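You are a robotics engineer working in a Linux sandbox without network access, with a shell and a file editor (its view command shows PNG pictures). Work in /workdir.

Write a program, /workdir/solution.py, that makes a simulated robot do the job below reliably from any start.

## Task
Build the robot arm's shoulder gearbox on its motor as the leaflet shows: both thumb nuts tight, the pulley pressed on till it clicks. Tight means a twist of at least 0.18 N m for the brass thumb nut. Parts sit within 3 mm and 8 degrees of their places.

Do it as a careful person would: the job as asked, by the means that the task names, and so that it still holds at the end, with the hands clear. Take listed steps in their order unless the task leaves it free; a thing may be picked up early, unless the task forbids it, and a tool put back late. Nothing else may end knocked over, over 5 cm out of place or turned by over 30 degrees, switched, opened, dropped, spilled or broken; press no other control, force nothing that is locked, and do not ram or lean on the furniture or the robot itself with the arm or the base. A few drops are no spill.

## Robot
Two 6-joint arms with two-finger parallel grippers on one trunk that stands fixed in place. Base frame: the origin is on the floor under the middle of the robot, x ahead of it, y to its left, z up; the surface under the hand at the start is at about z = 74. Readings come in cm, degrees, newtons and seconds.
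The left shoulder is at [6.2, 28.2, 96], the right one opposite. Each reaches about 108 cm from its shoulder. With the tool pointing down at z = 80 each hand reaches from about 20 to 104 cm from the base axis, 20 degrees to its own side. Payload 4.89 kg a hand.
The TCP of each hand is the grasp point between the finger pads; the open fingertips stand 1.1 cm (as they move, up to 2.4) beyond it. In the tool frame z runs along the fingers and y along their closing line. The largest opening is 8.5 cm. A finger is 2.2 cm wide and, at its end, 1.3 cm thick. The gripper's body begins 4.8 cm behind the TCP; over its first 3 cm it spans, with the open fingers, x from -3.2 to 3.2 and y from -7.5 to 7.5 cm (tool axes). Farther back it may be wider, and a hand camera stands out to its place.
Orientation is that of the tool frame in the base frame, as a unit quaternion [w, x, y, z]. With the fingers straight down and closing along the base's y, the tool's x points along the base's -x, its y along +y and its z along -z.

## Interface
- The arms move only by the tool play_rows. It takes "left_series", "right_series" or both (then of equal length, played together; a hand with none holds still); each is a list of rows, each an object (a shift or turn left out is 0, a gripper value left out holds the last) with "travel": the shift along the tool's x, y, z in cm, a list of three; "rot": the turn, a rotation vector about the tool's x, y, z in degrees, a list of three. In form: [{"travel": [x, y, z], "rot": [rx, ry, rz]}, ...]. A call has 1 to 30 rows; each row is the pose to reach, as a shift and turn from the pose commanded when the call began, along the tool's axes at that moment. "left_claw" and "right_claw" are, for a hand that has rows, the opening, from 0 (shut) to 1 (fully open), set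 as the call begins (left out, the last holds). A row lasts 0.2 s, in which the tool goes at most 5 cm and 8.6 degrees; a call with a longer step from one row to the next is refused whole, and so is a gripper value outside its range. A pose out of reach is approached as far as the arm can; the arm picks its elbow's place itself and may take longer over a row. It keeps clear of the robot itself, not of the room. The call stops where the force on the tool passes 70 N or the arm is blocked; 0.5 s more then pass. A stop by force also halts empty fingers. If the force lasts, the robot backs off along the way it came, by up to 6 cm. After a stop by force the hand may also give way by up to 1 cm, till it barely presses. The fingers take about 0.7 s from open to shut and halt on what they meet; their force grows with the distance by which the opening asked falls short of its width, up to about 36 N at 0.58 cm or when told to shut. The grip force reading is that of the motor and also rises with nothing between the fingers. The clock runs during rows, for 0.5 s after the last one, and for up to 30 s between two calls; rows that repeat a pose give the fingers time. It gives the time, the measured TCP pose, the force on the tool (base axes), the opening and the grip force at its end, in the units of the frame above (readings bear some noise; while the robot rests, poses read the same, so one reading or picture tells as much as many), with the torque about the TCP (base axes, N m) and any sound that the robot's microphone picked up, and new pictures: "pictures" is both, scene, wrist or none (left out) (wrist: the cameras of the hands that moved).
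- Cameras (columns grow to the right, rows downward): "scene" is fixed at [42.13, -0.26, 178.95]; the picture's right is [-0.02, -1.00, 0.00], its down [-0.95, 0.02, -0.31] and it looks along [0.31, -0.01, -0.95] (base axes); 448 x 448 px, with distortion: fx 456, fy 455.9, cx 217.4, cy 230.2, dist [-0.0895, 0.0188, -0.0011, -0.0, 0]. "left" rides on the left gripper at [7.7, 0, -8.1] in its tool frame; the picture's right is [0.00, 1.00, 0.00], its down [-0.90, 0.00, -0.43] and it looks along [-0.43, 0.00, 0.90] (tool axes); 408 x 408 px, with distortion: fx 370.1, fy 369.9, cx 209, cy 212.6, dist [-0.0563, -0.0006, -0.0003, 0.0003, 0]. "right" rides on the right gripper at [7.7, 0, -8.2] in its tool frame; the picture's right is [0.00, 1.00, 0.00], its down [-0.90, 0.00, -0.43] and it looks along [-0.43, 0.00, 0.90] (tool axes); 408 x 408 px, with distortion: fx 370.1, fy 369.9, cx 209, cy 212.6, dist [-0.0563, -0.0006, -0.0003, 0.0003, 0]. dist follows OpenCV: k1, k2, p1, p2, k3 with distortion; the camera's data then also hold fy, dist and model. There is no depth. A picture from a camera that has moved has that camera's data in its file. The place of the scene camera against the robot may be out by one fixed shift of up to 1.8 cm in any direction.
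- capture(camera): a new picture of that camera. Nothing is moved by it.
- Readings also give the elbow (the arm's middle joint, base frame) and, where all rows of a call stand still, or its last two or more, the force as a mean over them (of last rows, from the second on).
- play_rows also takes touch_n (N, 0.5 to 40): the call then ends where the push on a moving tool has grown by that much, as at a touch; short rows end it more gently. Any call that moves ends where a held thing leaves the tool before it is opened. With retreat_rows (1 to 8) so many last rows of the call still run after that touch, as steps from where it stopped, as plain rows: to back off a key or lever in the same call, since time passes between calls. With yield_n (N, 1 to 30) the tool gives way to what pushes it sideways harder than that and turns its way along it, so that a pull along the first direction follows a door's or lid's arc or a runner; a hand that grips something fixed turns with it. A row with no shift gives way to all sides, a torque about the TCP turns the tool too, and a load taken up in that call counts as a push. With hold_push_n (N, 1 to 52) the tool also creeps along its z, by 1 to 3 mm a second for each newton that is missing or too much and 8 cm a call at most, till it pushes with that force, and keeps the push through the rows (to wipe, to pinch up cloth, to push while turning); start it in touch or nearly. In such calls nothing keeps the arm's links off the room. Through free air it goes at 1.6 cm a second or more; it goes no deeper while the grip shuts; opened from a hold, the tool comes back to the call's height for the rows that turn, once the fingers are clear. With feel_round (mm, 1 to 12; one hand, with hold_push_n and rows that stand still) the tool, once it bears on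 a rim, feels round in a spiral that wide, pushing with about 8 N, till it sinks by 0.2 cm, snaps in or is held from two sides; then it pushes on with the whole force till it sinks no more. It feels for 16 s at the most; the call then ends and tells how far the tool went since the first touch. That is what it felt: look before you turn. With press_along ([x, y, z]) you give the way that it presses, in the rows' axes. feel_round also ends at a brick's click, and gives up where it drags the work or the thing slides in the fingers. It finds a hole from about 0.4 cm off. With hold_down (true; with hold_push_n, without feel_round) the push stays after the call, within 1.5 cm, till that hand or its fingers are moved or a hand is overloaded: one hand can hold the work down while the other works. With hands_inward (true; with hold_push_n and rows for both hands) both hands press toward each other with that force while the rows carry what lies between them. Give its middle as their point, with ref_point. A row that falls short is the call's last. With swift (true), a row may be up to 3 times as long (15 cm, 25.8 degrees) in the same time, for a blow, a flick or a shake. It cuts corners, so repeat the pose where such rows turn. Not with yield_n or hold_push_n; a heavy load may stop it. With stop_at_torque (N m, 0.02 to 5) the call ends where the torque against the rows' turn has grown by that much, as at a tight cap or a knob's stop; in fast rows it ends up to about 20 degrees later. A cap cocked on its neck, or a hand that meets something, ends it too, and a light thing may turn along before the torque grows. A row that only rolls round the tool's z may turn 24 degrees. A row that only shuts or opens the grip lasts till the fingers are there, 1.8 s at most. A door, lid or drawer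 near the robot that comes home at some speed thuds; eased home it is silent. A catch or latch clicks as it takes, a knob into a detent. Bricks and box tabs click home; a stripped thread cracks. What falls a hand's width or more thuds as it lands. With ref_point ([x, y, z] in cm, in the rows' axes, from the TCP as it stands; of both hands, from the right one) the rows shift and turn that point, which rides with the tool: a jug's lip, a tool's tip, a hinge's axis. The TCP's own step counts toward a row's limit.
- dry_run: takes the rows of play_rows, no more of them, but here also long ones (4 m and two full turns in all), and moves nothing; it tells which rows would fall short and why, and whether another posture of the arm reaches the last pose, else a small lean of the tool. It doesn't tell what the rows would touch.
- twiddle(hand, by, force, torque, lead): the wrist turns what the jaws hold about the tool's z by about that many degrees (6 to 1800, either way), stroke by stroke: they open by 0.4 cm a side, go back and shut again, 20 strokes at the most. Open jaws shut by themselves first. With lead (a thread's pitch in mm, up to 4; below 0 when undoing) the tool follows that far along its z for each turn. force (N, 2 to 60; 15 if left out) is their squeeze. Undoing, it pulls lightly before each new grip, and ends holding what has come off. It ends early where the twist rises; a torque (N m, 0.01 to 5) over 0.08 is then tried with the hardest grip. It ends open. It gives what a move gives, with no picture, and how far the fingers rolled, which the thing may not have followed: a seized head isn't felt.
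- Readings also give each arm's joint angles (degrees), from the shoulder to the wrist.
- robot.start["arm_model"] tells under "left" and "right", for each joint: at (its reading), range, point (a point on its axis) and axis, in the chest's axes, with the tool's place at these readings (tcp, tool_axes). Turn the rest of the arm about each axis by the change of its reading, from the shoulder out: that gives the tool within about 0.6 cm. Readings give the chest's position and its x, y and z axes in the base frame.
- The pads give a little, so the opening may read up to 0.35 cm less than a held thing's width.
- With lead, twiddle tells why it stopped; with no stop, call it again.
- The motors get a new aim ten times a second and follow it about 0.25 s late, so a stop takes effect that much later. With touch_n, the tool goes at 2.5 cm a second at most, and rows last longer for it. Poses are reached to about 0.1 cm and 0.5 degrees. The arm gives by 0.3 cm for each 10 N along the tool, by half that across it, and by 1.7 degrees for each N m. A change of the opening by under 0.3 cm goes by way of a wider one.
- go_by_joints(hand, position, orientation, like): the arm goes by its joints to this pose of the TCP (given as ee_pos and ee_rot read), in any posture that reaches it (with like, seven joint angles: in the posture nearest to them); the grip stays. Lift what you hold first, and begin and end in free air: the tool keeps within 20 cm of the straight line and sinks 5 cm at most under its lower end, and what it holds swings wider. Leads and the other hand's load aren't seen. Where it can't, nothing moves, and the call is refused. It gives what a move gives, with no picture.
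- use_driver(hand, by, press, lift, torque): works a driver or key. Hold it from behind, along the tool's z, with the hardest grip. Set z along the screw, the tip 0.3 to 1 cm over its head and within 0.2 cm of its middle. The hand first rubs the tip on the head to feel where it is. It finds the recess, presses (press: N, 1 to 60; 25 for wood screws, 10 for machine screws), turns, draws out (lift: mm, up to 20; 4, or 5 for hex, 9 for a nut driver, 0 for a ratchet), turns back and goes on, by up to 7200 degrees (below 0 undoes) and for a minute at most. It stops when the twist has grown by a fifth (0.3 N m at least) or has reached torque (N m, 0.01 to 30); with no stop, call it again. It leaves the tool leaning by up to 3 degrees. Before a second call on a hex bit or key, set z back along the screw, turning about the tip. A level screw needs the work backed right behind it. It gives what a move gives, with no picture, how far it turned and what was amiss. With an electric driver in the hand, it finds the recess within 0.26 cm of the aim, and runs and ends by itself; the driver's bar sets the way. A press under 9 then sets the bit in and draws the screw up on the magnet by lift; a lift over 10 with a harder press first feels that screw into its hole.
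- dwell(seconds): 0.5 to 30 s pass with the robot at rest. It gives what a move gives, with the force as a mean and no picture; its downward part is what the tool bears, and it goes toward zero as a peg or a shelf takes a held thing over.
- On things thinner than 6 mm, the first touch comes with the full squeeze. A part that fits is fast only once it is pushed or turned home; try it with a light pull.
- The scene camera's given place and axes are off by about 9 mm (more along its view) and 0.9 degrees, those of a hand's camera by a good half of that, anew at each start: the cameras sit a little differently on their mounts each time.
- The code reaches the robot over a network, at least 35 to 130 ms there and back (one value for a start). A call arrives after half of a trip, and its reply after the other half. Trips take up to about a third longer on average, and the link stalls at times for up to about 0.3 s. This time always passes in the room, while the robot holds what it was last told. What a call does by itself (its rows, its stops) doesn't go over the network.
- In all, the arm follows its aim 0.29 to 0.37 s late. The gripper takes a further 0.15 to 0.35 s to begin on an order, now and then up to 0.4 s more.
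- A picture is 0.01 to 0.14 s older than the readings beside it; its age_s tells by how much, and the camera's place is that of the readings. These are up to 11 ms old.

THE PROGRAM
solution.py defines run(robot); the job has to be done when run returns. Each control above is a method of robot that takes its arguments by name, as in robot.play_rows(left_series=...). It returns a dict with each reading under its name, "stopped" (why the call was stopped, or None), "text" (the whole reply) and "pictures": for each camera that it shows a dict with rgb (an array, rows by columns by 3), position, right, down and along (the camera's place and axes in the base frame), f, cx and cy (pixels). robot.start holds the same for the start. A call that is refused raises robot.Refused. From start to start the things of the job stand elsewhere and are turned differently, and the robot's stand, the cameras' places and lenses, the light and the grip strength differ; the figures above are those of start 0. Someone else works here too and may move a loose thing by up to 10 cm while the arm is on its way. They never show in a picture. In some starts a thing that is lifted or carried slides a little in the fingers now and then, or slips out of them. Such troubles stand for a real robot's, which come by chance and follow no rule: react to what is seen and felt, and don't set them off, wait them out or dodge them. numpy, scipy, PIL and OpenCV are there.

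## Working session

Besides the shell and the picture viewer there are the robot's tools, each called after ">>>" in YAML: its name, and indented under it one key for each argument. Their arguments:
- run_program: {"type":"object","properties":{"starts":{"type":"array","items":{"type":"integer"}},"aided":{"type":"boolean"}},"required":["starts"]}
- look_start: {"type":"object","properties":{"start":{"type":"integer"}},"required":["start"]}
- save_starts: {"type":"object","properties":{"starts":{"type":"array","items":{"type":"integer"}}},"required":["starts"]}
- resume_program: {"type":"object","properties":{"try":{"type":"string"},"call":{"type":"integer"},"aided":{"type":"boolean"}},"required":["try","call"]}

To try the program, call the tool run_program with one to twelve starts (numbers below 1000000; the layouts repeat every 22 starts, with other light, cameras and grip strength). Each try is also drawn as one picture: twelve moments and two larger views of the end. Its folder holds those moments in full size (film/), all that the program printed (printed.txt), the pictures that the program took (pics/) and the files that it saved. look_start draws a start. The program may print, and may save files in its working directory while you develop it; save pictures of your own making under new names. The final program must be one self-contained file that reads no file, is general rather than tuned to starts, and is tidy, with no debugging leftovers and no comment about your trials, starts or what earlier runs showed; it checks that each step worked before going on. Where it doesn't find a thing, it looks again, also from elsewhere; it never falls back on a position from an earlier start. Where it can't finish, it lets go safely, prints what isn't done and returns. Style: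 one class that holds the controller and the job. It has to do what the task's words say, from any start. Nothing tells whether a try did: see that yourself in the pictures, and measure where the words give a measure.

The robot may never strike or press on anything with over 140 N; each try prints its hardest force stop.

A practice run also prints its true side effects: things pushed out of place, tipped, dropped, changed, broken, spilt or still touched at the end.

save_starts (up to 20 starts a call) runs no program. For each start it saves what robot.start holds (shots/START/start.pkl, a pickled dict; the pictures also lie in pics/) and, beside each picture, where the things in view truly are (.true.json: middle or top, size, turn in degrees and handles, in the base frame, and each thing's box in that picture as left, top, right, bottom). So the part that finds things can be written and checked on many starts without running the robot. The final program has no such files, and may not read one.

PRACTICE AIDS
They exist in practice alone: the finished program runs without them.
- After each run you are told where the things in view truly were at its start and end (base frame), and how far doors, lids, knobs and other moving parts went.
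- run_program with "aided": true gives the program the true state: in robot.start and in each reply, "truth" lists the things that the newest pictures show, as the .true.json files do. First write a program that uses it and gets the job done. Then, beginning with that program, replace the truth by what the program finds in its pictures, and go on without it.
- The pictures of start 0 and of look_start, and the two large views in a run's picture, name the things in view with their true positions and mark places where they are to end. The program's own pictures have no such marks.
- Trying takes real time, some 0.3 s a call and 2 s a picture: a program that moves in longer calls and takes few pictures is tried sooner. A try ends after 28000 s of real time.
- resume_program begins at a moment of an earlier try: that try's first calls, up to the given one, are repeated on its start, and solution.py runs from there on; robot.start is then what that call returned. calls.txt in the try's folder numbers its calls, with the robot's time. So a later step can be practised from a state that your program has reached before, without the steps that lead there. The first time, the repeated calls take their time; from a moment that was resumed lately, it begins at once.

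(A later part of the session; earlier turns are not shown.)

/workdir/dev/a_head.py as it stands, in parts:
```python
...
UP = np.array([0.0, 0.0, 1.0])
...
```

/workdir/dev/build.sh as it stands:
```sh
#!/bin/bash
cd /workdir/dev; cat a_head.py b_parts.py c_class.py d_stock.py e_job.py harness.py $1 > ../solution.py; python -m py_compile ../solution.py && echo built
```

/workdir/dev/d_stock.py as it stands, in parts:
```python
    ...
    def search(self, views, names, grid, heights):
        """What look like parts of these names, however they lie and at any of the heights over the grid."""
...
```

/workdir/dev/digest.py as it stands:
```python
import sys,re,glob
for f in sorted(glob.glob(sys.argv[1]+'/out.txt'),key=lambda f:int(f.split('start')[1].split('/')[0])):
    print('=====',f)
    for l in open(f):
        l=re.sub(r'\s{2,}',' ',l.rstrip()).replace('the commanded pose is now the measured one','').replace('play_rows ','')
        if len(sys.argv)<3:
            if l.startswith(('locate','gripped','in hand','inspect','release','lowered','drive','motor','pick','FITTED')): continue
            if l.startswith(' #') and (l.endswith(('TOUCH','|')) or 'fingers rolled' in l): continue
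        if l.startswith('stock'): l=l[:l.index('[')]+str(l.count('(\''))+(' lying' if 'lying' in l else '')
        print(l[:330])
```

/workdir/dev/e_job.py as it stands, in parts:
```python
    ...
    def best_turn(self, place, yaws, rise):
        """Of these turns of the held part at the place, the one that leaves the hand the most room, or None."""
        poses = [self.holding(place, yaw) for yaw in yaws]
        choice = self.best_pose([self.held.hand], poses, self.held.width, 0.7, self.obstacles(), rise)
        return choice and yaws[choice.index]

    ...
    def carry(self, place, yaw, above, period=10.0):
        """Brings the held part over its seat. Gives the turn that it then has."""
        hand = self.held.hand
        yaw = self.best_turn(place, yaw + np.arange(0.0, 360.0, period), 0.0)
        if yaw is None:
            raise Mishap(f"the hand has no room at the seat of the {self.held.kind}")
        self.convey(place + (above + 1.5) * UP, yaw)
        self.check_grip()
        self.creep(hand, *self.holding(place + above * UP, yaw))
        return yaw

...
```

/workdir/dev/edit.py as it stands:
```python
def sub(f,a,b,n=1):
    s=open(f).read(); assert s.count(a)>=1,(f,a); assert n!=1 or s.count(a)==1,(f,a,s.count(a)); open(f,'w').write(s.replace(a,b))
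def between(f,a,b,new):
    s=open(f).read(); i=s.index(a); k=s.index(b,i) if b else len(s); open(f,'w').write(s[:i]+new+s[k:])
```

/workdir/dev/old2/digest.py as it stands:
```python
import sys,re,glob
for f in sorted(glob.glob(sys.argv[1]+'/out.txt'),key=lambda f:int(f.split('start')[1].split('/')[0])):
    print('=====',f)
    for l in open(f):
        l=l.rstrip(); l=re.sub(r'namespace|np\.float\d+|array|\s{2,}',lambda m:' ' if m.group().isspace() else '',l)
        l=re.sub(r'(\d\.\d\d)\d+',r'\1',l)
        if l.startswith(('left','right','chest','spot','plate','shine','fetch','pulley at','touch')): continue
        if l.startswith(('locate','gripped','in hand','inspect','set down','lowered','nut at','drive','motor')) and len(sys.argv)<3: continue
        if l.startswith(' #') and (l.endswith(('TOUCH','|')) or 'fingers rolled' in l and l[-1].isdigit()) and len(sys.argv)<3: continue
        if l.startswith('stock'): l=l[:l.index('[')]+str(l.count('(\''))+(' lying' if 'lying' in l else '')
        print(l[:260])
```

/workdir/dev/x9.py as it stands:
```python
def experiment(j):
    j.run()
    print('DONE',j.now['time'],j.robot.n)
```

```bash
cd /workdir/dev; python digest.py '../runs/030_start126' all | grep -B8 -A14 'no room' | cut -c1-200; python digest.py '../runs/030_start131' all | grep -B8 -A14 'no room' | cut -c1-200; python digest.py '../runs/030_start122' all | awk '/examine 641/,/FITTED bearing 14/' | cut -c1-200
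```

```text
put_aside 262 pin [90.21 -6.82 75.98]
 #267 t=454.8 l {'touch_n': 3.0} pos=[73.63, 0.14, 79.03] F=[0.6, -0.1, -0.1] w=1.2 | stopped in row 3 (left hand): TOUCH
release 267 pin [74.03 0.01 73.98]
put down 269 [('pin', [74.0, 0.0, 0.0], 0.0)]
locate 273 pin [74.03 0.01 73.96] [0.07 0.03 0. ] -0.0 1.0 1.0
pick 273 464.1 pin [74.1 0.04 73.96] left 0 [-20. 0. 0.] 3.8
in hand 280 pin [74.1 0.02 73.95] [0.12 0. 0. ] -0.0 0.9 0.41
gripped 281 1.18 [0.01 0. 4.73]
Trouble: the hand has no room at the seat of the pin.
put_aside 282 pin [74. 0.04 77.94]
 #287 t=484.8 l {'touch_n': 3.0} pos=[73.99, 1.49, 78.66] F=[-1.1, 0.0, 1.4] w=1.18 | stopped in row 3 (left hand): TOUCH
release 287 pin [73.98 1.48 73.93]
put down 289 [('pin', [74.0, 1.5, 0.0], 0.0)]
locate 293 pin [73.98 1.48 73.96] [-0. 0. 0.] 0.0 1.0 1.0
pick 293 494.3 pin [73.98 1.49 73.96] left 0 [-20. 0. 0.] 4.26
in hand 300 pin [73.99 1.52 73.96] [0.11 0. 0. ] -0.0 0.8 0.5
gripped 301 1.22 [ 0.02 -0. 5.03]
in hand 303 pin [88.94 5.65 83.54] [ 0.08 -0.02 0. ] 0.0 0.17 0.28
lowered 313 pin [ 0.04 -0.02 -0.02] [-1.1 0.8 5.1] [-80.18 -0.18 0.15]
release 313 pin [89.17 5.7 79.34]
inspect 318 pin [89.13 5.72 79.36] [ 0.05 -0. 0. ] 0.0 1.0 0.81
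FITTED pin 7 532.4
locate 322 pin [86.46 -6.75 73.96] [ 0.03 -0. 0. ] -0.0 1.0 1.0
lowered 300 pin [ 0.01 -0.01 -0.02] [-0.8 -1.5 6.6] [29.66 -0.1 -0.5 ]
release 300 pin [77.89 -4.29 79.38]
inspect 305 pin [77.88 -4.28 79.4 ] [-0.03 0.05 0. ] 0.0 1.0 1.0
FITTED pin 8 517.0
locate 309 pin [ 80.84 -18.3 74. ] [0.05 0.03 0. ] 0.0 1.0 1.0
pick 309 522.0 pin [ 80.89 -18.26 74. ] right 0 [30. 0. 0.] 1.22
in hand 316 pin [ 80.87 -18.23 74. ] [0.07 0.05 0. ] 0.0 0.99 0.41
gripped 317 1.19 [-0.04 -0. 4.75]
Trouble: the hand has no room at the seat of the pin.
put_aside 318 pin [ 80.84 -18.28 78.01]
 #322 t=543.6 r {'touch_n': 3.0} pos=[93.0, -15.15, 78.75] F=[-0.4, 0.0, 0.5] w=1.19 | stopped in row 3 (right hand): TOUCH
release 322 pin [ 93.04 -15.12 74. ]
put down 324 [('pin', [93.0, -15.1, 0.0], 0.0)]
locate 328 pin [ 93.04 -15.12 74. ] [-0.02 0.02 0. ] -0.0 1.0 1.0
pick 328 551.5 pin [ 93.01 -15.11 74. ] right 0 [10. 0. 0.] 4.7
in hand 335 pin [ 93.01 -15.11 74. ] [0.04 0.15 0. ] 0.0 0.87 0.34
gripped 336 1.19 [0.08 0. 4.76]
Trouble: the hand has no room at the seat of the pin.
put_aside 337 pin [ 93.05 -15.15 77.9 ]
 #342 t=572.5 r {'touch_n': 3.0} pos=[93.07, -14.82, 78.77] F=[-0.6, 0.9, 0.3] w=1.19 | stopped in row 2 (right hand): TOUCH
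release 342 pin [ 92.99 -14.87 74.01]
put down 344 [('pin', [93.0, -14.9, 0.0], 0.0)]
locate 348 pin [ 92.99 -14.87 74. ] [ 0.04 -0.02 0. ] -0.0 1.0 1.0
pick 348 580.2 pin [ 93.03 -14.89 74. ] right 0 [10. 0. 0.] 4.55
in hand 355 pin [ 93.01 -14.87 74. ] [ 0.07 -0.02 0. ] 0.0 0.9 0.16
gripped 356 1.21 [-0.04 -0. 4.82]
in hand 358 pin [78.49 -7. 83.4 ] [ 0.33 -0.59 0. ] 0.0 0.39 0.22
 #367 t=609.4 r {'touch_n': 8.0} pos=[78.48, -7.0, 84.23] F=[-0.8, 0.2, 1.0] w=1.21 | stopped in row 3 (right hand): TOUCH
lowered 367 pin [0.03 0. 0.01] [-0.8 0.2 1. ] [-49.54 0.24 0.52]
release 367 pin [78.52 -6.98 79.41]
inspect 372 pin [78.49 -6.99 79.4 ] [-0.05 0. 0. ] -0.0 1.0 0.69
FITTED pin 9 615.7
examine 641 [('lying nut', [76.0, 6.1, -0.1], 0.71)] -> [('lying nut', [76.0, 6.1, 0.0], 0.68)] 73.32
stock 641 set() 4 lying
locate 645 nut [ 82.49 -17.55 74. ] [0.01 0.08 0. ] 0.0 1.0 1.0
locate2 645 nut [ 82.5 -17.47 74. ] [-0. 0. 0.] 0.0 1.0 1.0
pick 645 1188.5 nut [ 82.5 -17.47 74. ] left 1 [-30. -20. 0.] 3.6
gripped 654 2.81 [0.64 0. 2.92]
put_aside 654 nut [ 82.48 -17.49 75.96]
 #659 t=1211.8 l {'touch_n': 3.0} pos=[83.6, -4.43, 77.0] F=[0.0, -0.1, 1.2] w=2.81 | stopped in row 3 (left hand): TOUCH
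release 659 nut [84. -4.54 74.03]
put down 661 [('nut', [84.0, -4.5, 0.0], 0.0)]
locate 665 nut [84. -4.54 74. ] [-0.05 -0.02 0. ] -0.0 1.0 1.0
locate2 665 nut [83.94 -4.55 74. ] [-0. -0. 0.] -0.0 1.0 1.0
pick 665 1220.6 nut [83.94 -4.55 74. ] left 0 [-20. 0. 0.] 3.98
in hand 672 nut [83.94 -4.56 74. ] [-0.01 -0.05 0. ] -0.0 0.88 0.35
gripped 673 2.81 [0.04 0. 2.8 ]
in hand 675 nut [81.01 9.13 86.66] [ 0.01 -0.04 0. ] 0.0 0.89 0.42
 #681 t=1246.9 l {'touch_n': 6.0} pos=[80.99, 9.2, 86.93] F=[0.4, -1.0, 0.1] w=2.81 | stopped in row 2 (left hand): TOUCH
lowered 681 nut [-0.05 0. -0.02] [ 0.4 -1. 0.1] [ 0.11 -0.23 0.11]
 #682 t=1315.2 twiddle l {'hand': 'left', 'by': 1440, 'lead': 1.25, 'torque': 0.3} pos=[80.96, 9.2, 86.69] F=[-0.6, -0.1, -0.1] w=4.19 | fingers rolled: 1070.0 strokes: 7
 #684 t=1381.6 twiddle l {'hand': 'left', 'by': 1440, 'lead': 1.25, 'torque': 0.3} pos=[80.97, 9.18, 86.28] F=[-0.2, -0.4, 0.0] w=4.19 | fingers rolled: 900.0 strokes: 6
 #686 t=1418.2 twiddle l {'hand': 'left', 'by': 1440, 'lead': 1.25, 'torque': 0.3} pos=[80.99, 9.2, 86.16] F=[-0.4, -0.3, -0.3] w=4.24 | fingers rolled: 200.0 strokes: 4 stopped: the twist at the wris
release 686 nut [80.94 9.24 83.36]
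inspect 691 nut [81.01 9.2 83.4 ] [-0.07 -0. 0. ] 0.0 1.0 0.77
FITTED nut 12 1424.4
search 707 4 [('nut', [75.9, 6.3, 0.1], 0.55), ('lying nut', [75.9, 6.1, -0.0], 0.69)]
examine 707 [('lying nut', [76.0, 6.1, 0.0], 0.68)] -> [('lying nut', [75.9, 6.1, 0.0], 0.69)] 79.44
pick 707 1451.2 lying nut [75.86 6.13 74. ] left 3 [-100.56 50. 0. ] 0.4
gripped 717 2.67 [-1.2 0. 2.48]
put_aside 717 lying nut [75.89 6.16 76.05]
 #721 t=1482.2 l {'touch_n': 3.0} pos=[69.53, 8.05, 76.53] F=[-0.5, 0.8, 1.2] w=2.67 | stopped in row 3 (left hand): TOUCH
release 721 lying nut [68.97 9.03 74.01]
put down 723 [('lying nut', [69.0, 9.0, 0.0], 0.0)]
search 739 4 [('nut', [69.0, 8.9, 0.1], 0.5), ('lying nut', [69.1, 9.0, -0.1], 0.66)]
examine 739 [('lying nut', [69.0, 9.0, 0.0], 0.0)] -> [('lying nut', [69.1, 9.0, 0.0], 0.66)] 120.0
pick 739 1512.2 lying nut [69.15 9.03 74. ] left 0 [-60. -40. 0.] 1.99
gripped 748 2.68 [-1.1 -0. 2.56]
put_aside 748 nut [69.6 8.29 77.41]
 #753 t=1541.0 l {'touch_n': 3.0} pos=[69.69, 7.99, 76.36] F=[-0.1, 0.0, 1.3] w=2.68 | stopped in row 3 (left hand): TOUCH
release 753 nut [69.06 9.1 73.88]
put down 755 [('nut', [69.1, 9.1, 0.0], 0.0)]
locate 759 nut [69.06 9.1 74. ] [-0.26 -0.05 0. ] 0.0 1.0 1.0
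locate2 759 inverted nut [68.8 9.05 74. ] [ 0.13 -0.04 0. ] 0.0 1.0 1.0
pick 759 1550.4 inverted nut [68.93 9.01 74. ] left 0 [-20. -40. -0.] 2.12
gripped 768 2.77 [-0.4 0. 3.24]
put_aside 768 lying nut [70.26 8.53 76.56]
 #772 t=1574.3 l {'touch_n': 3.0} pos=[68.7, 8.5, 76.4] F=[-1.3, -0.1, 1.1] w=2.77 | stopped in row 3 (left hand): TOUCH
release 772 lying nut [67.56 10.43 74.02]
put down 774 [('lying nut', [67.6, 10.4, 0.0], 0.0)]
search 790 4 [('nut', [67.6, 10.6, -0.0], 0.5), ('lying nut', [67.6, 10.4, -0.1], 0.66)]
examine 790 [('lying nut', [67.6, 10.4, 0.0], 0.0)] -> [('lying nut', [67.6, 10.4, 0.0], 0.66)] 120.0
pick 790 1604.4 lying nut [67.56 10.43 74. ] left 0 [-60. -40. 0.] 2.12
gripped 799 2.75 [-1.03 -0. 2.52]
put_aside 799 nut [68.03 9.64 77.39]
 #803 t=1633.0 l {'touch_n': 3.0} pos=[69.3, 9.27, 76.35] F=[0.4, 0.1, 0.3] w=2.75 | stopped in row 3 (left hand): TOUCH
release 803 nut [68.96 10.51 73.96]
put down 805 [('nut', [69.0, 10.5, 0.0], 0.0)]
locate 809 nut [68.96 10.51 74. ] [-0.02 0.05 0. ] 0.0 1.0 1.0
locate2 809 nut [68.95 10.57 74. ] [-0. -0. 0.] -0.0 1.0 1.0
pick 809 1643.0 nut [68.95 10.57 74. ] left 0 [-20. 0. 0.] 3.35
in hand 816 nut [68.94 10.54 74. ] [ 0.03 -0.05 0. ] 0.0 0.9 0.4
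gripped 817 2.8 [0.08 0. 2.74]
in hand 819 nut [81.01 20.82 86.72] [-0.03 -0.09 0. ] 0.0 0.91 0.25
 #826 t=1669.6 l {'touch_n': 6.0} pos=[81.01, 20.82, 86.82] F=[0.7, -0.1, -0.4] w=2.74 | stopped in row 2 (left hand): TOUCH
lowered 826 nut [-0.04 0.01 -0.07] [ 0.7 -0.1 -0.4] [ 0.23 -0.11 -0.11]
 #827 t=1736.4 twiddle l {'hand': 'left', 'by': 1440, 'lead': 1.25, 'torque': 0.3} pos=[81.01, 20.85, 86.58] F=[-0.4, -0.7, -0.8] w=4.12 | fingers rolled: 1060.0 strokes: 7
 #829 t=1802.1 twiddle l {'hand': 'left', 'by': 1440, 'lead': 1.25, 'torque': 0.3} pos=[80.95, 20.83, 86.31] F=[0.3, 0.7, -0.7] w=4.12 | fingers rolled: 900.0 strokes: 6
 #831 t=1838.9 twiddle l {'hand': 'left', 'by': 1440, 'lead': 1.25, 'torque': 0.3} pos=[80.93, 20.81, 86.18] F=[0.0, -0.3, 0.8] w=4.12 | fingers rolled: 200.0 strokes: 4 stopped: the twist at the wris
release 831 nut [80.84 20.86 83.45]
inspect 836 nut [80.97 20.8 83.4 ] [-0.04 0.02 0. ] 0.0 1.0 0.85
FITTED nut 13 1845.4
locate 840 bearing [71.84 20.1 74. ] [-0. -0.09 0. ] -0.0 0.99 0.97
pick 840 1850.4 bearing [71.84 20.01 74. ] left 0 [-10. 0. 0.] 1.71
in hand 847 bearing [71.84 20.04 74. ] [ 0.06 -0.07 0. ] -0.0 0.81 0.78
gripped 848 1.95 [-0. -0. 3.01]
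in hand 850 bearing [80.9 14.98 88.33] [ 0.07 -0.07 0. ] -0.0 0.75 0.69
lowered 860 bearing [ 0. -0.02 -0.05] [-0.1 -1.4 6.3] [-9.76 -0.22 0.13]
release 860 bearing [80.99 14.98 83.85]
inspect 865 bearing [80.99 15. 83.75] [ 0. -0.03 0. ] -0.0 0.63 0.69
FITTED bearing 14 1888.8
```

```bash
cd /workdir/dev; python - <<'E'
from edit import *
sub('e_job.py','yaw = self.best_turn(place, yaw + np.arange(0.0, 360.0, period), 0.0)','yaw = self.best_turn(place + 0.15 * UP, yaw + np.arange(0.0, 360.0, period), 0.0)')
E
./build.sh x9.py
```

```text
built
```

>>> run_program:
  starts: [220,221,222,223,224,225,226,227,228,229,230,231]

```text
start 220: the program ran to its end; ended at 1311 s after 555 calls; force stops 0; side effects: none; picture: runs/031_start220/film.png
truly, at the start (base frame, cm): steel bearing middle [95.7, 7.8, 74.6], turned 27.0 degrees; steel bearing middle [71.4, 14.0, 74.6], turned -114.0 degrees; orange lobed disc middle [84.0, -4.2, 74.6], turned 109.0 degrees; steel ring pin middle [72.8, 19.0, 75.7], turned -64.0 degrees; steel ring pin middle [84.5, -14.3, 75.7], turned 155.0 degrees; steel ring pin middle [82.1, 24.3, 75.7], turned 122.0 degrees; steel ring pin middle [89.9, 9.6, 75.7], turned 145.0 degrees; steel ring pin middle [88.6, 23.8, 75.7], turned 51.0 degrees; steel ring pin middle [66.1, -14.5, 75.7], turned -22.0 degrees; steel ring pin middle [65.7, 11.6, 75.7], turned -71.0 degrees; teal output rotor middle [76.8, 45.8, 76.8], turned 6.0 degrees; white gearbox cover middle [97.1, 36.3, 74.8], turned 15.0 degrees; brass thumb nut middle [64.9, -20.8, 74.7], turned 109.0 degrees; brass thumb nut middle [68.7, 6.2, 74.7], turned -94.0 degrees; white timing pulley middle [93.4, -11.1, 74.9], turned -168.0 degrees; shoulder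 motor middle [81.0, 10.0, 79.3], turned -90.0 degrees
truly, at the end (base frame, cm): steel ring pin middle [77.9, 10.7, 81.1], turned 175.0 degrees; white gearbox cover middle [81.0, 10.1, 83.7], turned 90.0 degrees; brass thumb nut middle [81.0, 15.8, 84.1], turned 125.0 degrees; brass thumb nut middle [81.0, 4.2, 84.1], turned -106.0 degrees; white timing pulley middle [81.0, 10.0, 86.1], turned -150.0 degrees
The gearbox is built: both nuts are tight and the pulley has clicked.

start 221: the program ran to its end; ended at 1380 s after 663 calls; force stops 0; side effects: none; picture: runs/031_start221/film.png
truly, at the start (base frame, cm): steel bearing middle [90.7, 24.0, 74.6], turned -66.0 degrees; steel bearing middle [66.4, -6.9, 74.6], turned -164.0 degrees; orange lobed disc middle [95.0, 13.7, 74.6], turned -56.0 degrees; steel ring pin middle [93.0, -15.7, 75.7], turned -38.0 degrees; steel ring pin middle [89.8, -20.8, 75.7], turned 92.0 degrees; steel ring pin middle [78.4, -34.3, 75.7], turned 5.0 degrees; steel ring pin middle [81.2, -12.1, 75.7], turned 175.0 degrees; steel ring pin middle [98.0, 0.1, 75.7], turned -87.0 degrees; steel ring pin middle [85.6, -13.7, 75.7], turned -79.0 degrees; steel ring pin middle [74.1, -31.5, 74.6], turned -2.0 degrees; teal output rotor middle [64.4, 8.5, 76.8], turned 11.0 degrees; white gearbox cover middle [86.3, 35.8, 74.8], turned -6.0 degrees; brass thumb nut middle [69.4, 1.1, 74.7], turned -44.0 degrees; brass thumb nut middle [98.1, -25.8, 74.7], turned -136.0 degrees; white timing pulley middle [93.5, -9.8, 74.9], turned 111.0 degrees; shoulder motor middle [81.0, 0.0, 79.3], turned -90.0 degrees
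truly, at the end (base frame, cm): steel bearing middle [81.0, 0.0, 84.4], turned -89.0 degrees; steel ring pin middle [77.8, 0.7, 81.1], turned 165.0 degrees; teal output rotor middle [81.0, 0.0, 83.5], turned 29.0 degrees; white gearbox cover middle [81.0, -0.1, 83.7], turned -90.0 degrees; brass thumb nut middle [80.9, -5.8, 84.1], turned -48.0 degrees; brass thumb nut middle [81.0, 5.8, 84.1], turned -131.0 degrees; white timing pulley middle [81.0, 0.0, 86.1], turned 90.0 degrees
Trouble: the fingers missed the nut.
The gearbox is built: both nuts are tight and the pulley has clicked.

start 222: the program ran to its end; ended at 1585 s after 675 calls; force stops 0; side effects: none; picture: runs/031_start222/film.png
truly, at the start (base frame, cm): steel bearing middle [93.2, 27.1, 74.6], turned 91.0 degrees; steel bearing middle [73.7, 32.6, 74.6], turned 52.0 degrees; orange lobed disc middle [76.1, 9.5, 74.6], turned 170.0 degrees; steel ring pin middle [88.0, 29.9, 75.7], turned 156.0 degrees; steel ring pin middle [70.3, 11.4, 75.7], turned -68.0 degrees; steel ring pin middle [69.2, -7.4, 75.7], turned 100.0 degrees; steel ring pin middle [84.0, 2.6, 75.7], turned -72.0 degrees; steel ring pin middle [85.1, -15.0, 75.7], turned -87.0 degrees; steel ring pin middle [99.7, 10.9, 75.7], turned -79.0 degrees; steel ring pin middle [69.2, 4.9, 75.7], turned 141.0 degrees; teal output rotor middle [81.8, 37.3, 76.8], turned 145.0 degrees; white gearbox cover middle [95.4, 40.1, 74.8], turned -92.0 degrees; brass thumb nut middle [96.7, -15.2, 74.7], turned -50.0 degrees; brass thumb nut middle [79.6, 28.4, 74.7], turned 60.0 degrees; white timing pulley middle [98.2, 1.7, 74.9], turned -38.0 degrees; shoulder motor middle [86.0, 15.0, 79.3], turned -90.0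 degrees
truly, at the end (base frame, cm): steel ring pin middle [82.9, 15.7, 81.1], turned -19.0 degrees; white gearbox cover middle [86.0, 15.0, 83.7], turned -90.0 degrees; brass thumb nut middle [86.0, 20.8, 84.1], turned -42.0 degrees; brass thumb nut middle [86.0, 9.2, 84.1], turned 39.0 degrees; white timing pulley middle [86.0, 15.0, 86.1], turned -30.0 degrees
Trouble: the pin slipped out of the fingers.
Trouble: the bearing slid in the fingers.
The gearbox is built: both nuts are tight and the pulley has clicked.

start 223: the program ran to its end; ended at 1401 s after 635 calls; force stops 0; side effects: none; picture: runs/031_start223/film.png
truly, at the start (base frame, cm): steel bearing middle [84.6, -4.3, 74.6], turned -96.0 degrees; steel bearing middle [88.6, 24.0, 74.6], turned -107.0 degrees; orange lobed disc middle [91.5, 8.7, 74.6], turned 32.0 degrees; steel ring pin middle [62.0, 2.3, 75.7], turned -4.0 degrees; steel ring pin middle [78.6, -10.0, 75.7], turned 71.0 degrees; steel ring pin middle [89.2, -12.3, 75.7], turned -138.0 degrees; steel ring pin middle [69.9, 6.0, 75.7], turned -13.0 degrees; steel ring pin middle [89.8, -5.0, 75.7], turned -78.0 degrees; steel ring pin middle [90.5, 17.8, 75.7], turned 175.0 degrees; steel ring pin middle [68.3, -1.8, 75.7], turned 89.0 degrees; teal output rotor middle [88.0, 29.7, 76.8], turned -73.0 degrees; white gearbox cover middle [72.6, 32.4, 74.8], turned 67.0 degrees; brass thumb nut middle [65.7, 10.5, 74.7], turned -156.0 degrees; brass thumb nut middle [63.7, -21.3, 74.7], turned -31.0 degrees; white timing pulley middle [90.4, -19.8, 74.9], turned -16.0 degrees; shoulder motor middle [81.0, 10.0, 79.3], turned -90.0 degrees
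truly, at the end (base frame, cm): steel ring pin middle [77.9, 10.7, 81.1], turned -118.0 degrees; steel ring pin middle [78.5, 8.0, 81.1], turned -148.0 degrees; white gearbox cover middle [81.1, 10.1, 83.7], turned 90.0 degrees; brass thumb nut middle [81.0, 4.2, 84.1], turned 174.0 degrees; brass thumb nut middle [81.0, 15.8, 84.1], turned -17.0 degrees; white timing pulley middle [81.0, 10.0, 86.1], turned 30.0 degrees
Trouble: the fingers missed the disc.
The gearbox is built: both nuts are tight and the pulley has clicked.

start 224: the program ran to its end; ended at 1247 s after 569 calls; force stops 0; side effects: none; picture: runs/031_start224/film.png
truly, at the start (base frame, cm): steel bearing middle [70.0, 16.2, 74.6], turned -122.0 degrees; steel bearing middle [85.5, 6.7, 74.6], turned 28.0 degrees; orange lobed disc middle [77.6, 18.6, 74.6], turned -101.0 degrees; steel ring pin middle [65.8, -20.4, 75.7], turned 52.0 degrees; steel ring pin middle [68.5, -13.0, 75.7], turned 90.0 degrees; steel ring pin middle [92.7, -9.3, 75.7], turned 119.0 degrees; steel ring pin middle [64.8, -12.0, 75.7], turned -123.0 degrees; steel ring pin middle [65.1, -8.2, 75.7], turned -79.0 degrees; steel ring pin middle [82.3, -28.1, 75.7], turned -129.0 degrees; steel ring pin middle [64.8, -30.0, 75.7], turned -115.0 degrees; teal output rotor middle [77.4, 27.0, 76.8], turned 156.0 degrees; white gearbox cover middle [67.8, 2.5, 74.8], turned 70.0 degrees; brass thumb nut middle [90.6, -38.3, 74.7], turned 118.0 degrees; brass thumb nut middle [91.1, 1.6, 74.7], turned -179.0 degrees; white timing pulley middle [92.8, -27.9, 74.9], turned 43.0 degrees; shoulder motor middle [81.0, -5.0, 79.3], turned -90.0 degrees
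truly, at the end (base frame, cm): steel bearing middle [81.0, -5.0, 84.4], turned 90.0 degrees; steel ring pin middle [77.9, -4.3, 81.1], turned -113.0 degrees; teal output rotor middle [81.0, -5.0, 83.5], turned 148.0 degrees; white gearbox cover middle [81.1, -5.0, 83.7], turned 90.0 degrees; brass thumb nut middle [81.0, -10.8, 84.1], turned 104.0 degrees; brass thumb nut middle [81.0, 0.8, 84.1], turned -159.0 degrees; white timing pulley middle [81.0, -5.0, 86.1], turned 30.0 degrees
The gearbox is built: both nuts are tight and the pulley has clicked.

start 225: the program ran to its end; ended at 1295 s after 567 calls; force stops 0; side effects: none; picture: runs/031_start225/film.png
truly, at the start (base frame, cm): steel bearing middle [79.0, -11.5, 74.6], turned -4.0 degrees; steel bearing middle [91.3, -11.0, 74.6], turned -155.0 degrees; orange lobed disc middle [70.7, 31.0, 74.6], turned 28.0 degrees; steel ring pin middle [87.5, -19.9, 75.7], turned 91.0 degrees; steel ring pin middle [71.9, 5.5, 75.7], turned -161.0 degrees; steel ring pin middle [65.3, -4.4, 75.7], turned -68.0 degrees; steel ring pin middle [66.8, -33.2, 75.7], turned -104.0 degrees; steel ring pin middle [68.1, 1.0, 75.7], turned 151.0 degrees; steel ring pin middle [72.8, -4.2, 75.7], turned -139.0 degrees; steel ring pin middle [95.5, -5.1, 75.7], turned 125.0 degrees; teal output rotor middle [79.7, 15.7, 76.8], turned -18.0 degrees; white gearbox cover middle [91.3, 19.2, 74.8], turned -120.0 degrees; brass thumb nut middle [89.4, -28.3, 74.7], turned -157.0 degrees; brass thumb nut middle [70.0, 13.1, 74.7], turned 102.0 degrees; white timing pulley middle [61.8, -11.2, 74.9], turned -20.0 degrees; shoulder motor middle [81.0, 0.0, 79.3], turned -90.0 degrees
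truly, at the end (base frame, cm): steel bearing middle [81.0, 0.0, 84.4], turned -17.0 degrees; steel ring pin middle [77.9, 0.7, 81.1], turned -73.0 degrees; steel ring pin middle [78.5, -2.0, 81.1], turned 65.0 degrees; teal output rotor middle [81.0, 0.0, 83.5], turned -30.0 degrees; white gearbox cover middle [81.1, 0.0, 83.7], turned -90.0 degrees; brass thumb nut middle [81.0, 5.8, 84.1], turned -160.0 degrees; brass thumb nut middle [81.0, -5.8, 84.1], turned 48.0 degrees; white timing pulley middle [81.0, 0.0, 86.1], turned -30.0 degrees
The gearbox is built: both nuts are tight and the pulley has clicked.

start 226: the program ran to its end; ended at 1274 s after 546 calls; force stops 0; side effects: none; picture: runs/031_start226/film.png
truly, at the start (base frame, cm): steel bearing middle [74.6, 22.4, 74.6], turned -160.0 degrees; steel bearing middle [72.5, 27.9, 74.6], turned 43.0 degrees; orange lobed disc middle [65.5, 1.3, 74.6], turned 148.0 degrees; steel ring pin middle [68.7, -11.6, 75.7], turned -76.0 degrees; steel ring pin middle [91.7, -31.6, 75.7], turned -41.0 degrees; steel ring pin middle [80.8, 13.8, 75.7], turned -126.0 degrees; steel ring pin middle [70.8, -6.6, 75.7], turned 16.0 degrees; steel ring pin middle [87.6, -35.0, 75.7], turned -129.0 degrees; steel ring pin middle [87.3, -11.0, 75.7], turned -164.0 degrees; steel ring pin middle [77.5, -37.5, 75.7], turned 166.0 degrees; teal output rotor middle [92.2, -3.3, 76.8], turned 167.0 degrees; white gearbox cover middle [89.9, 24.9, 74.8], turned -105.0 degrees; brass thumb nut middle [85.9, -27.8, 74.7], turned -69.0 degrees; brass thumb nut middle [91.7, -13.1, 74.7], turned 180.0 degrees; white timing pulley middle [81.7, -14.5, 74.9], turned -83.0 degrees; shoulder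 motor middle [81.0, 0.0, 79.3], turned -90.0 degrees
truly, at the end (base frame, cm): steel bearing middle [81.0, 0.0, 84.4], turned -167.0 degrees; steel ring pin middle [77.9, 0.7, 81.1], turned -99.0 degrees; teal output rotor middle [81.0, 0.0, 83.5], turned 150.0 degrees; white gearbox cover middle [80.9, 0.0, 83.7], turned -90.0 degrees; brass thumb nut middle [81.0, 5.8, 84.1], turned -69.0 degrees; brass thumb nut middle [81.0, -5.8, 84.1], turned 173.0 degrees; white timing pulley middle [81.0, 0.0, 86.1], turned -90.0 degrees
The gearbox is built: both nuts are tight and the pulley has clicked.

start 227: the program ran to its end; ended at 1425 s after 621 calls; force stops 0; side effects: none; picture: runs/031_start227/film.png
truly, at the start (base frame, cm): steel bearing middle [72.4, 19.6, 74.6], turned 160.0 degrees; steel bearing middle [74.2, 29.6, 74.6], turned -142.0 degrees; orange lobed disc middle [81.5, 39.0, 74.6], turned -14.0 degrees; steel ring pin middle [86.5, -10.8, 75.7], turned -62.0 degrees; steel ring pin middle [72.3, -17.3, 75.7], turned -48.0 degrees; steel ring pin middle [78.5, 22.2, 75.7], turned 13.0 degrees; steel ring pin middle [68.9, -10.3, 75.7], turned -156.0 degrees; steel ring pin middle [85.4, -3.9, 75.7], turned 77.0 degrees; steel ring pin middle [86.6, 25.0, 75.7], turned 21.0 degrees; steel ring pin middle [82.2, 25.8, 75.7], turned -175.0 degrees; teal output rotor middle [70.9, 9.3, 76.8], turned -93.0 degrees; white gearbox cover middle [106.7, 37.1, 74.8], turned -9.0 degrees; brass thumb nut middle [72.6, 2.0, 74.7], turned 82.0 degrees; brass thumb nut middle [99.7, 5.4, 74.7], turned 114.0 degrees; white timing pulley middle [100.2, -7.8, 74.9], turned 168.0 degrees; shoulder motor middle [86.0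, 10.0, 79.3], turned -90.0 degrees
truly, at the end (base frame, cm): steel ring pin middle [83.5, 8.0, 81.1], turned -66.0 degrees; steel ring pin middle [82.9, 10.7, 81.1], turned 167.0 degrees; white gearbox cover middle [86.0, 10.0, 83.7], turned -90.0 degrees; brass thumb nut middle [86.0, 4.2, 84.1], turned 80.0 degrees; brass thumb nut middle [86.0, 15.8, 84.1], turned 151.0 degrees; white timing pulley middle [86.0, 10.0, 86.1], turned -150.0 degrees
The gearbox is built: both nuts are tight and the pulley has clicked.

start 228: the program ran to its end; ended at 1237 s after 536 calls; force stops 0; side effects: none; picture: runs/031_start228/film.png
truly, at the start (base frame, cm): steel bearing middle [90.6, -12.0, 74.6], turned 166.0 degrees; steel bearing middle [70.2, 4.5, 74.6], turned -11.0 degrees; orange lobed disc middle [83.6, -20.5, 74.6], turned 67.0 degrees; steel ring pin middle [80.2, -39.0, 75.7], turned -66.0 degrees; steel ring pin middle [72.7, -11.8, 75.7], turned -125.0 degrees; steel ring pin middle [67.8, -10.5, 75.7], turned -163.0 degrees; steel ring pin middle [71.6, -1.4, 75.7], turned -153.0 degrees; steel ring pin middle [89.5, -6.0, 75.7], turned 124.0 degrees; steel ring pin middle [63.9, -26.1, 75.7], turned 107.0 degrees; steel ring pin middle [64.4, -30.5, 75.7], turned -56.0 degrees; teal output rotor middle [71.6, 28.7, 76.8], turned -89.0 degrees; white gearbox cover middle [79.5, 14.4, 74.8], turned -151.0 degrees; brass thumb nut middle [71.1, -42.4, 74.7], turned 119.0 degrees; brass thumb nut middle [65.8, -21.1, 74.7], turned 179.0 degrees; white timing pulley middle [90.3, -30.8, 74.9], turned 118.0 degrees; shoulder motor middle [81.0, -5.0, 79.3], turned -90.0 degrees
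truly, at the end (base frame, cm): steel bearing middle [81.0, -5.0, 84.4], turned -23.0 degrees; teal output rotor middle [81.0, -5.0, 83.5], turned -90.0 degrees; white gearbox cover middle [81.0, -4.9, 83.7], turned -90.0 degrees; brass thumb nut middle [81.0, -10.8, 84.1], turned 104.0 degrees; brass thumb nut middle [81.0, 0.8, 84.1], turned 174.0 degrees; white timing pulley middle [81.0, -5.0, 86.1], turned 150.0 degrees
The gearbox is built: both nuts are tight and the pulley has clicked.

start 229: the program ran to its end; ended at 1526 s after 700 calls; force stops 0; side effects: none; picture: runs/031_start229/film.png
truly, at the start (base frame, cm): steel bearing middle [73.8, 34.3, 74.6], turned 73.0 degrees; steel bearing middle [69.2, 26.3, 74.6], turned 97.0 degrees; orange lobed disc middle [91.6, 29.2, 74.6], turned 171.0 degrees; steel ring pin middle [67.0, -1.5, 75.7], turned 62.0 degrees; steel ring pin middle [81.5, -16.9, 75.7], turned 121.0 degrees; steel ring pin middle [87.1, -1.7, 75.7], turned 99.0 degrees; steel ring pin middle [76.6, 2.1, 74.8], turned -94.0 degrees; steel ring pin middle [76.7, 11.9, 75.7], turned 24.0 degrees; steel ring pin middle [73.4, 2.1, 75.7], turned 130.0 degrees; steel ring pin middle [87.4, -11.1, 75.7], turned 95.0 degrees; teal output rotor middle [71.2, 16.5, 76.8], turned 41.0 degrees; white gearbox cover middle [86.7, 44.2, 74.8], turned 49.0 degrees; brass thumb nut middle [98.4, 20.7, 74.7], turned -155.0 degrees; brass thumb nut middle [98.5, 9.4, 74.7], turned -62.0 degrees; white timing pulley middle [72.1, -7.1, 74.9], turned -168.0 degrees
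truly, at the end (base frame, cm): steel ring pin middle [83.5, 13.0, 81.1], turned 162.0 degrees; steel ring pin middle [82.9, 15.7, 81.1], turned 159.0 degrees; white gearbox cover middle [86.1, 15.0, 83.7], turned 90.0 degrees; brass thumb nut middle [86.0, 9.2, 84.1], turned -161.0 degrees; brass thumb nut middle [86.0, 20.8, 84.1], turned -139.0 degrees; white timing pulley middle [86.0, 15.0, 86.1], turned -150.0 degrees
The gearbox is built: both nuts are tight and the pulley has clicked.

start 230: the program ran to its end; ended at 1598 s after 709 calls; force stops 0; side effects: none; picture: runs/031_start230/film.png
truly, at the start (base frame, cm): steel bearing middle [77.3, -1.7, 74.6], turned -5.0 degrees; steel bearing middle [73.9, 23.8, 74.6], turned 93.0 degrees; orange lobed disc middle [72.7, 15.1, 74.6], turned 48.0 degrees; steel ring pin middle [87.5, -10.1, 75.7], turned 28.0 degrees; steel ring pin middle [69.6, -4.0, 75.7], turned 22.0 degrees; steel ring pin middle [99.7, -16.4, 75.7], turned -94.0 degrees; steel ring pin middle [73.5, 6.0, 75.7], turned 112.0 degrees; steel ring pin middle [73.9, -6.7, 75.7], turned -106.0 degrees; steel ring pin middle [75.7, -26.7, 75.7], turned 160.0 degrees; steel ring pin middle [71.9, -0.2, 75.7], turned 68.0 degrees; teal output rotor middle [83.3, 26.9, 76.8], turned 45.0 degrees; white gearbox cover middle [93.5, 38.5, 74.8], turned 168.0 degrees; brass thumb nut middle [96.6, 12.0, 74.7], turned 169.0 degrees; brass thumb nut middle [69.9, -15.3, 74.7], turned 154.0 degrees; white timing pulley middle [90.4, -29.7, 74.9], turned -62.0 degrees; shoulder motor middle [86.0, 5.0, 79.3], turned -90.0 degrees
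truly, at the end (base frame, cm): steel ring pin middle [82.9, 5.7, 81.1], turned 92.0 degrees; white gearbox cover middle [86.0, 5.0, 83.7], turned 90.0 degrees; brass thumb nut middle [86.0, 10.8, 84.1], turned -163.0 degrees; brass thumb nut middle [86.0, -0.8, 84.1], turned 158.0 degrees; white timing pulley middle [86.0, 5.0, 86.1], turned -30.0 degrees
Trouble: the nut slipped out of the fingers.
Trouble: the nut slipped out of the fingers.
The gearbox is built: both nuts are tight and the pulley has clicked.

start 231: the program ran to its end; ended at 1344 s after 594 calls; force stops 0; side effects: none; picture: runs/031_start231/film.png
truly, at the start (base frame, cm): steel bearing middle [69.1, -1.3, 74.6], turned 132.0 degrees; steel bearing middle [92.7, 35.6, 74.6], turned -33.0 degrees; orange lobed disc middle [68.0, 25.0, 74.6], turned -165.0 degrees; steel ring pin middle [99.6, -10.0, 75.7], turned 142.0 degrees; steel ring pin middle [69.7, 17.4, 75.7], turned -87.0 degrees; steel ring pin middle [69.7, 6.7, 75.7], turned 8.0 degrees; steel ring pin middle [79.6, -3.4, 75.7], turned 145.0 degrees; steel ring pin middle [95.4, 14.7, 75.7], turned -19.0 degrees; steel ring pin middle [72.0, 13.5, 75.7], turned -101.0 degrees; steel ring pin middle [80.3, -14.1, 75.7], turned 81.0 degrees; teal output rotor middle [69.4, 38.2, 76.8], turned -39.0 degrees; white gearbox cover middle [81.5, 31.9, 74.8], turned 173.0 degrees; brass thumb nut middle [65.2, 3.2, 74.7], turned -90.0 degrees; brass thumb nut middle [88.8, -9.6, 74.7], turned 118.0 degrees; white timing pulley middle [92.3, 1.8, 74.9], turned 133.0 degrees; shoulder motor middle [81.0, 10.0, 79.3], turned -90.0 degrees
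truly, at the end (base frame, cm): steel ring pin middle [78.5, 8.0, 81.1], turned 106.0 degrees; steel ring pin middle [77.9, 10.7, 81.1], turned 111.0 degrees; white gearbox cover middle [81.1, 10.0, 83.7], turned 90.0 degrees; brass thumb nut middle [81.0, 4.2, 84.1], turned -93.0 degrees; brass thumb nut middle [81.0, 15.8, 84.1], turned 166.0 degrees; white timing pulley middle [81.0, 10.0, 86.1], turned -150.0 degrees
The gearbox is built: both nuts are tight and the pulley has clicked.
```

```bash
cd /workdir/dev; python - <<'E'
import glob,re,collections
ends=collections.Counter()
for f in sorted(glob.glob('../runs/029_*/out.txt')+glob.glob('../runs/03[01]_*/out.txt')):
    tot=0;row=[]
    for l in open(f):
        if 'twiddle' in l:
            tot+=float(re.search(r'fingers rolled: ([\d.]+)',l).group(1)); last=l
        if l.startswith('FITTED nut'):
            row.append(int(tot)); tot=0; ends[re.sub(r'[\d.]+','N',last.split('strokes')[1]).strip()[:250]]+=1
    print(f.split('/')[2][4:],row,end='; ')
print(); print(ends)
E
grep -h twiddle ../runs/031_start230/out.txt | tail -2; python digest.py '../runs/031_start*' | grep -v -e '^put_aside' -e '^put down' -e 'heard: snap' -e '^The gearbox' | cut -c1-200
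```

```text
start110 [2388, 2577]; start111 [2417, 2172]; start112 [2172, 2162]; start113 [2164, 2164]; start114 [2387, 2209]; start115 [2169, 2174]; start116 [2169, 2169]; start117 [2161, 2161]; start118 [2169, 2163]; start119 [2338, 2803]; start120 [2159, 2179]; start121 [2169, 2174]; start122 [2170, 2160]; start123 [2177, 2162]; start124 [2169, 2184]; start125 [2166, 2186]; start126 [2156, 2176]; start127 [3031, 2561]; start128 [2184, 2173]; start129 [2168, 2180]; start130 [2596, 4512]; start131 [2166, 2185]; start133 [2175, 2169]; start141 [2404, 2443]; start220 [2160, 2407]; start221 [2188, 2163]; start222 [3132, 2408]; start223 [2423, 2199]; start224 [2169, 2184]; start225 [2165, 2160]; start226 [2168, 2158]; start227 [2387, 2402]; start228 [2165, 2160]; start229 [2163, 2597]; start230 [2171, 2186]; start231 [2347, 2442]; 
Counter({': N stopped: the twist at the wrist rose to the torque asked for': 72})
   #625 t=1414.3 twiddle l {'hand': 'left', 'by': 1440, 'lead': 1.25, 'torque': 0.3} pos=[86.03, 10.8, 86.44] F=[0.1, 0.1, -0.3] w=4.1 | fingers rolled: 900.0 strokes: 6
   #627 t=1451.8 twiddle l {'hand': 'left', 'by': 1440, 'lead': 1.25, 'torque': 0.3} pos=[85.95, 10.79, 86.18] F=[-0.5, -0.2, -0.4] w=4.1 | fingers rolled: 226.0 strokes: 4 stopped: the twist at the wrist rose to the torque asked for
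===== ../runs/031_start220/out.txt
survey 77 set() 15 []
stock 77 set() 15
 #127 t=242.7 l {'hold_push_n': 12.0, 'feel_round': 2.0} pos=[80.98, 9.74, 83.01] F=[-1.7, -2.9, 8.8] w=5.1 | the left tool went since the first touch: [-0.01, 0.12, -0.03]
DONE 1311.2 555
===== ../runs/031_start221/out.txt
survey 78 set() 15 [('lying pin', [74.1, -31.5, 0.0], 0.98)]
stock 78 set() 15
search 171 4 [('pin', [74.3, -30.6, -2.5], 0.37), ('pin', [72.3, -26.4, 2.0], 0.08), ('pin', [72.1, -28.7, 2.9], 0.14), ('lying pin', [74.1, -31.4, -0.1], 0.81), ('lying pin', [72.1, -29.0, 4.9], 0.16
examine 171 [('pin', [72.1, -28.6, 0.0], 0.92)] -> [('lying pin', [74.1, -31.4, 0.0], 0.81)] 88.56
Trouble: the fingers missed the nut.
survey 505 set() 4 []
stock 505 set() 4
DONE 1380.4 663
===== ../runs/031_start222/out.txt
survey 79 set() 15 []
stock 82 set() 15
 #157 t=280.8 l {'hold_push_n': 12.0, 'feel_round': 2.0} pos=[86.07, 11.96, 85.99] F=[2.2, -1.1, 6.1] w=1.16 | the left tool went since the first touch: [-0.02, 0.02, -0.43]
 #219 t=377.3 l {'hold_push_n': 12.0, 'feel_round': 2.0} pos=[84.52, 17.8, 84.03] F=[0.5, -1.4, 1.6] w=1.15 | the left tool went since the first touch: [-0.15, 0.0, -0.93] stopped in row 3 (left hand)
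 #236 t=402.6 l {'touch_n': 15.0} pos=[83.95, 2.6, 80.84] F=[-0.6, -0.1, -0.1] w=0.0 | stopped in row 4 (left hand): the held thing left the tool; 
Trouble: the pin slipped out of the fingers.
survey 266 {'bearing', 'pin'} 8 [('pin', [69.0, -7.3, 0.0], 0.99)]
stock 274 set() 10
 #568 t=1223.5 l {'hold_push_n': 6.0, 'feel_round': 2.0} pos=[86.08, 20.81, 86.89] F=[0.9, -0.9, 1.0] w=2.73 | the left tool went since the first touch: [-0.01, -0.04, -0.42] stopped in row 3 (left ha
Trouble: the bearing slid in the fingers.
DONE 1584.6 675
===== ../runs/031_start223/out.txt
survey 78 {'pin'} 14 [('pin', [61.9, 2.3, 0.0], 0.97)]
stock 88 set() 15
Trouble: the fingers missed the disc.
survey 177 {'pin'} 13 [('pin', [61.9, 2.4, 0.0], 0.97)]
stock 185 set() 14
 #232 t=423.4 l {'hold_push_n': 12.0, 'feel_round': 2.0} pos=[81.06, 7.0, 86.12] F=[-1.7, -0.1, 8.5] w=1.16 | the left tool went since the first touch: [0.04, 0.06, -0.41]
 #236 t=434.6 l {'hold_push_n': 12.0, 'feel_round': 3.0} pos=[80.99, 6.43, 84.22] F=[0.8, -0.4, 1.2] w=1.16 | the left tool went since the first touch: [-0.08, -0.3, -1.79] stopped in row 3 (left hand
DONE 1401.3 635
===== ../runs/031_start224/out.txt
survey 80 set() 15 []
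stock 85 set() 15
DONE 1247.4 569
===== ../runs/031_start225/out.txt
survey 80 {'pin'} 14 []
search_all 92 {'pin'} [('pin', [72.6, -4.3, 0.2], 0.78), ('pin', [72.6, -4.3, -0.1], 0.64), ('lying pin', [72.7, -4.2, 2.3], 0.31), ('lying pin', [72.9, -4.3, 2.0], 0.26)]
search 108 4 [('pin', [72.7, -4.3, 0.0], 0.72), ('lying pin', [72.8, -4.2, 2.3], 0.28)]
examine 108 [('pin', [72.6, -4.3, 0.2], 0.78)] -> [('pin', [72.7, -4.3, 0.0], 0.72)] 0.0
stock 108 set() 15
 #159 t=308.2 l {'hold_push_n': 12.0, 'feel_round': 2.0} pos=[81.0, -0.19, 82.72] F=[-0.6, 0.2, 1.9] w=5.08 | the left tool went since the first touch: [0.0, 0.12, -1.29] stopped in row 3 (left hand):
DONE 1295.1 567
===== ../runs/031_start226/out.txt
survey 80 {'bearing'} 14 []
stock 85 set() 15
 #511 t=1211.8 l {'hold_push_n': 12.0, 'feel_round': 2.0} pos=[80.91, -0.05, 86.86] F=[0.4, -0.3, 0.8] w=1.96 | the left tool went since the first touch: [-0.12, -0.04, -0.51] stopped in row 3 (left h
DONE 1274.0 546
===== ../runs/031_start227/out.txt
survey 78 {'pin'} 14 [('pin', [68.9, -10.2, 0.0], 0.99)]
stock 83 set() 15
DONE 1425.2 621
===== ../runs/031_start228/out.txt
survey 79 {'pin'} 13 [('pin', [63.9, -25.9, 0.0], 0.92)]
search_all 91 {'pin'} [('pin', [72.6, -11.7, -0.1], 0.66), ('lying pin', [75.5, -24.5, 2.5], 0.27), ('lying pin', [72.7, -11.8, 2.3], 0.26), ('pin', [82.1, -12.5, -2.8], 0.21)]
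search 100 4 [('pin', [72.7, -11.8, -0.1], 0.75), ('lying pin', [72.6, -11.7, 2.3], 0.29)]
examine 100 [('pin', [72.6, -11.7, -0.1], 0.66)] -> [('pin', [72.7, -11.8, 0.0], 0.75)] 0.0
stock 100 set() 15
DONE 1237.0 536
===== ../runs/031_start229/out.txt
survey 78 {'pin'} 12 [('pin', [66.9, -1.5, 0.0], 0.97), ('pin', [73.4, 2.1, 0.0], 0.89), ('lying pin', [75.6, 2.3, 0.0], 0.68)]
search 104 4 [('pin', [76.4, 2.1, -2.1], 0.35), ('pin', [73.5, 2.1, -0.0], 0.47), ('pin', [75.9, 0.0, -0.9], 0.07), ('lying pin', [76.5, 2.1, 0.2], 0.73), ('lying pin', [74.5, 1.8, 2.4], 0.36), ('lyin
examine 104 [('lying pin', [75.6, 2.3, 0.0], 0.68)] -> [('lying pin', [76.5, 2.1, 0.0], 0.73)] 175.68
stock 108 set() 15 lying
 #339 t=574.5 l {'hold_push_n': 12.0, 'feel_round': 2.0} pos=[89.18, 15.7, 84.01] F=[0.4, 0.5, 2.1] w=1.21 | the left tool went since the first touch: [0.02, 0.03, -0.98] stopped in row 3 (left hand):
search 413 4 [('pin', [76.6, 2.1, -2.3], 0.37), ('lying pin', [76.6, 2.1, 0.1], 0.77), ('lying pin', [75.4, -0.7, 0.0], 0.07)]
examine 413 [('lying pin', [76.5, 2.1, 0.0], 0.73)] -> [('lying pin', [76.6, 2.1, 0.0], 0.77)] 176.88
DONE 1525.8 700
===== ../runs/031_start230/out.txt
survey 78 set() 15 []
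stock 78 set() 15
Trouble: the nut slipped out of the fingers.
survey 508 set() 3 []
stock 508 set() 3
 #522 t=1080.5 l {} pos=[89.49, 15.86, 86.37] F=[0.4, 0.5, -0.6] w=0.0 | stopped in row 10 (left hand): the held thing left the tool; 
Trouble: the nut slipped out of the fingers.
survey 546 set() 3 []
stock 551 set() 3
search 587 4 [('nut', [92.3, 28.5, 0.1], 0.55), ('lying nut', [92.2, 28.6, -0.1], 0.69)]
examine 587 [('lying nut', [92.1, 28.5, 0.0], 0.0)] -> [('lying nut', [92.2, 28.6, 0.0], 0.69)] 265.44
DONE 1597.7 709
===== ../runs/031_start231/out.txt
survey 79 set() 15 []
stock 79 set() 15
 #318 t=525.7 r {'hold_push_n': 12.0, 'feel_round': 2.0} pos=[77.95, 10.71, 84.1] F=[-3.2, -0.2, 7.3] w=1.18 | the right tool went since the first touch: [0.05, -0.01, -0.24]
DONE 1344.5 594
```

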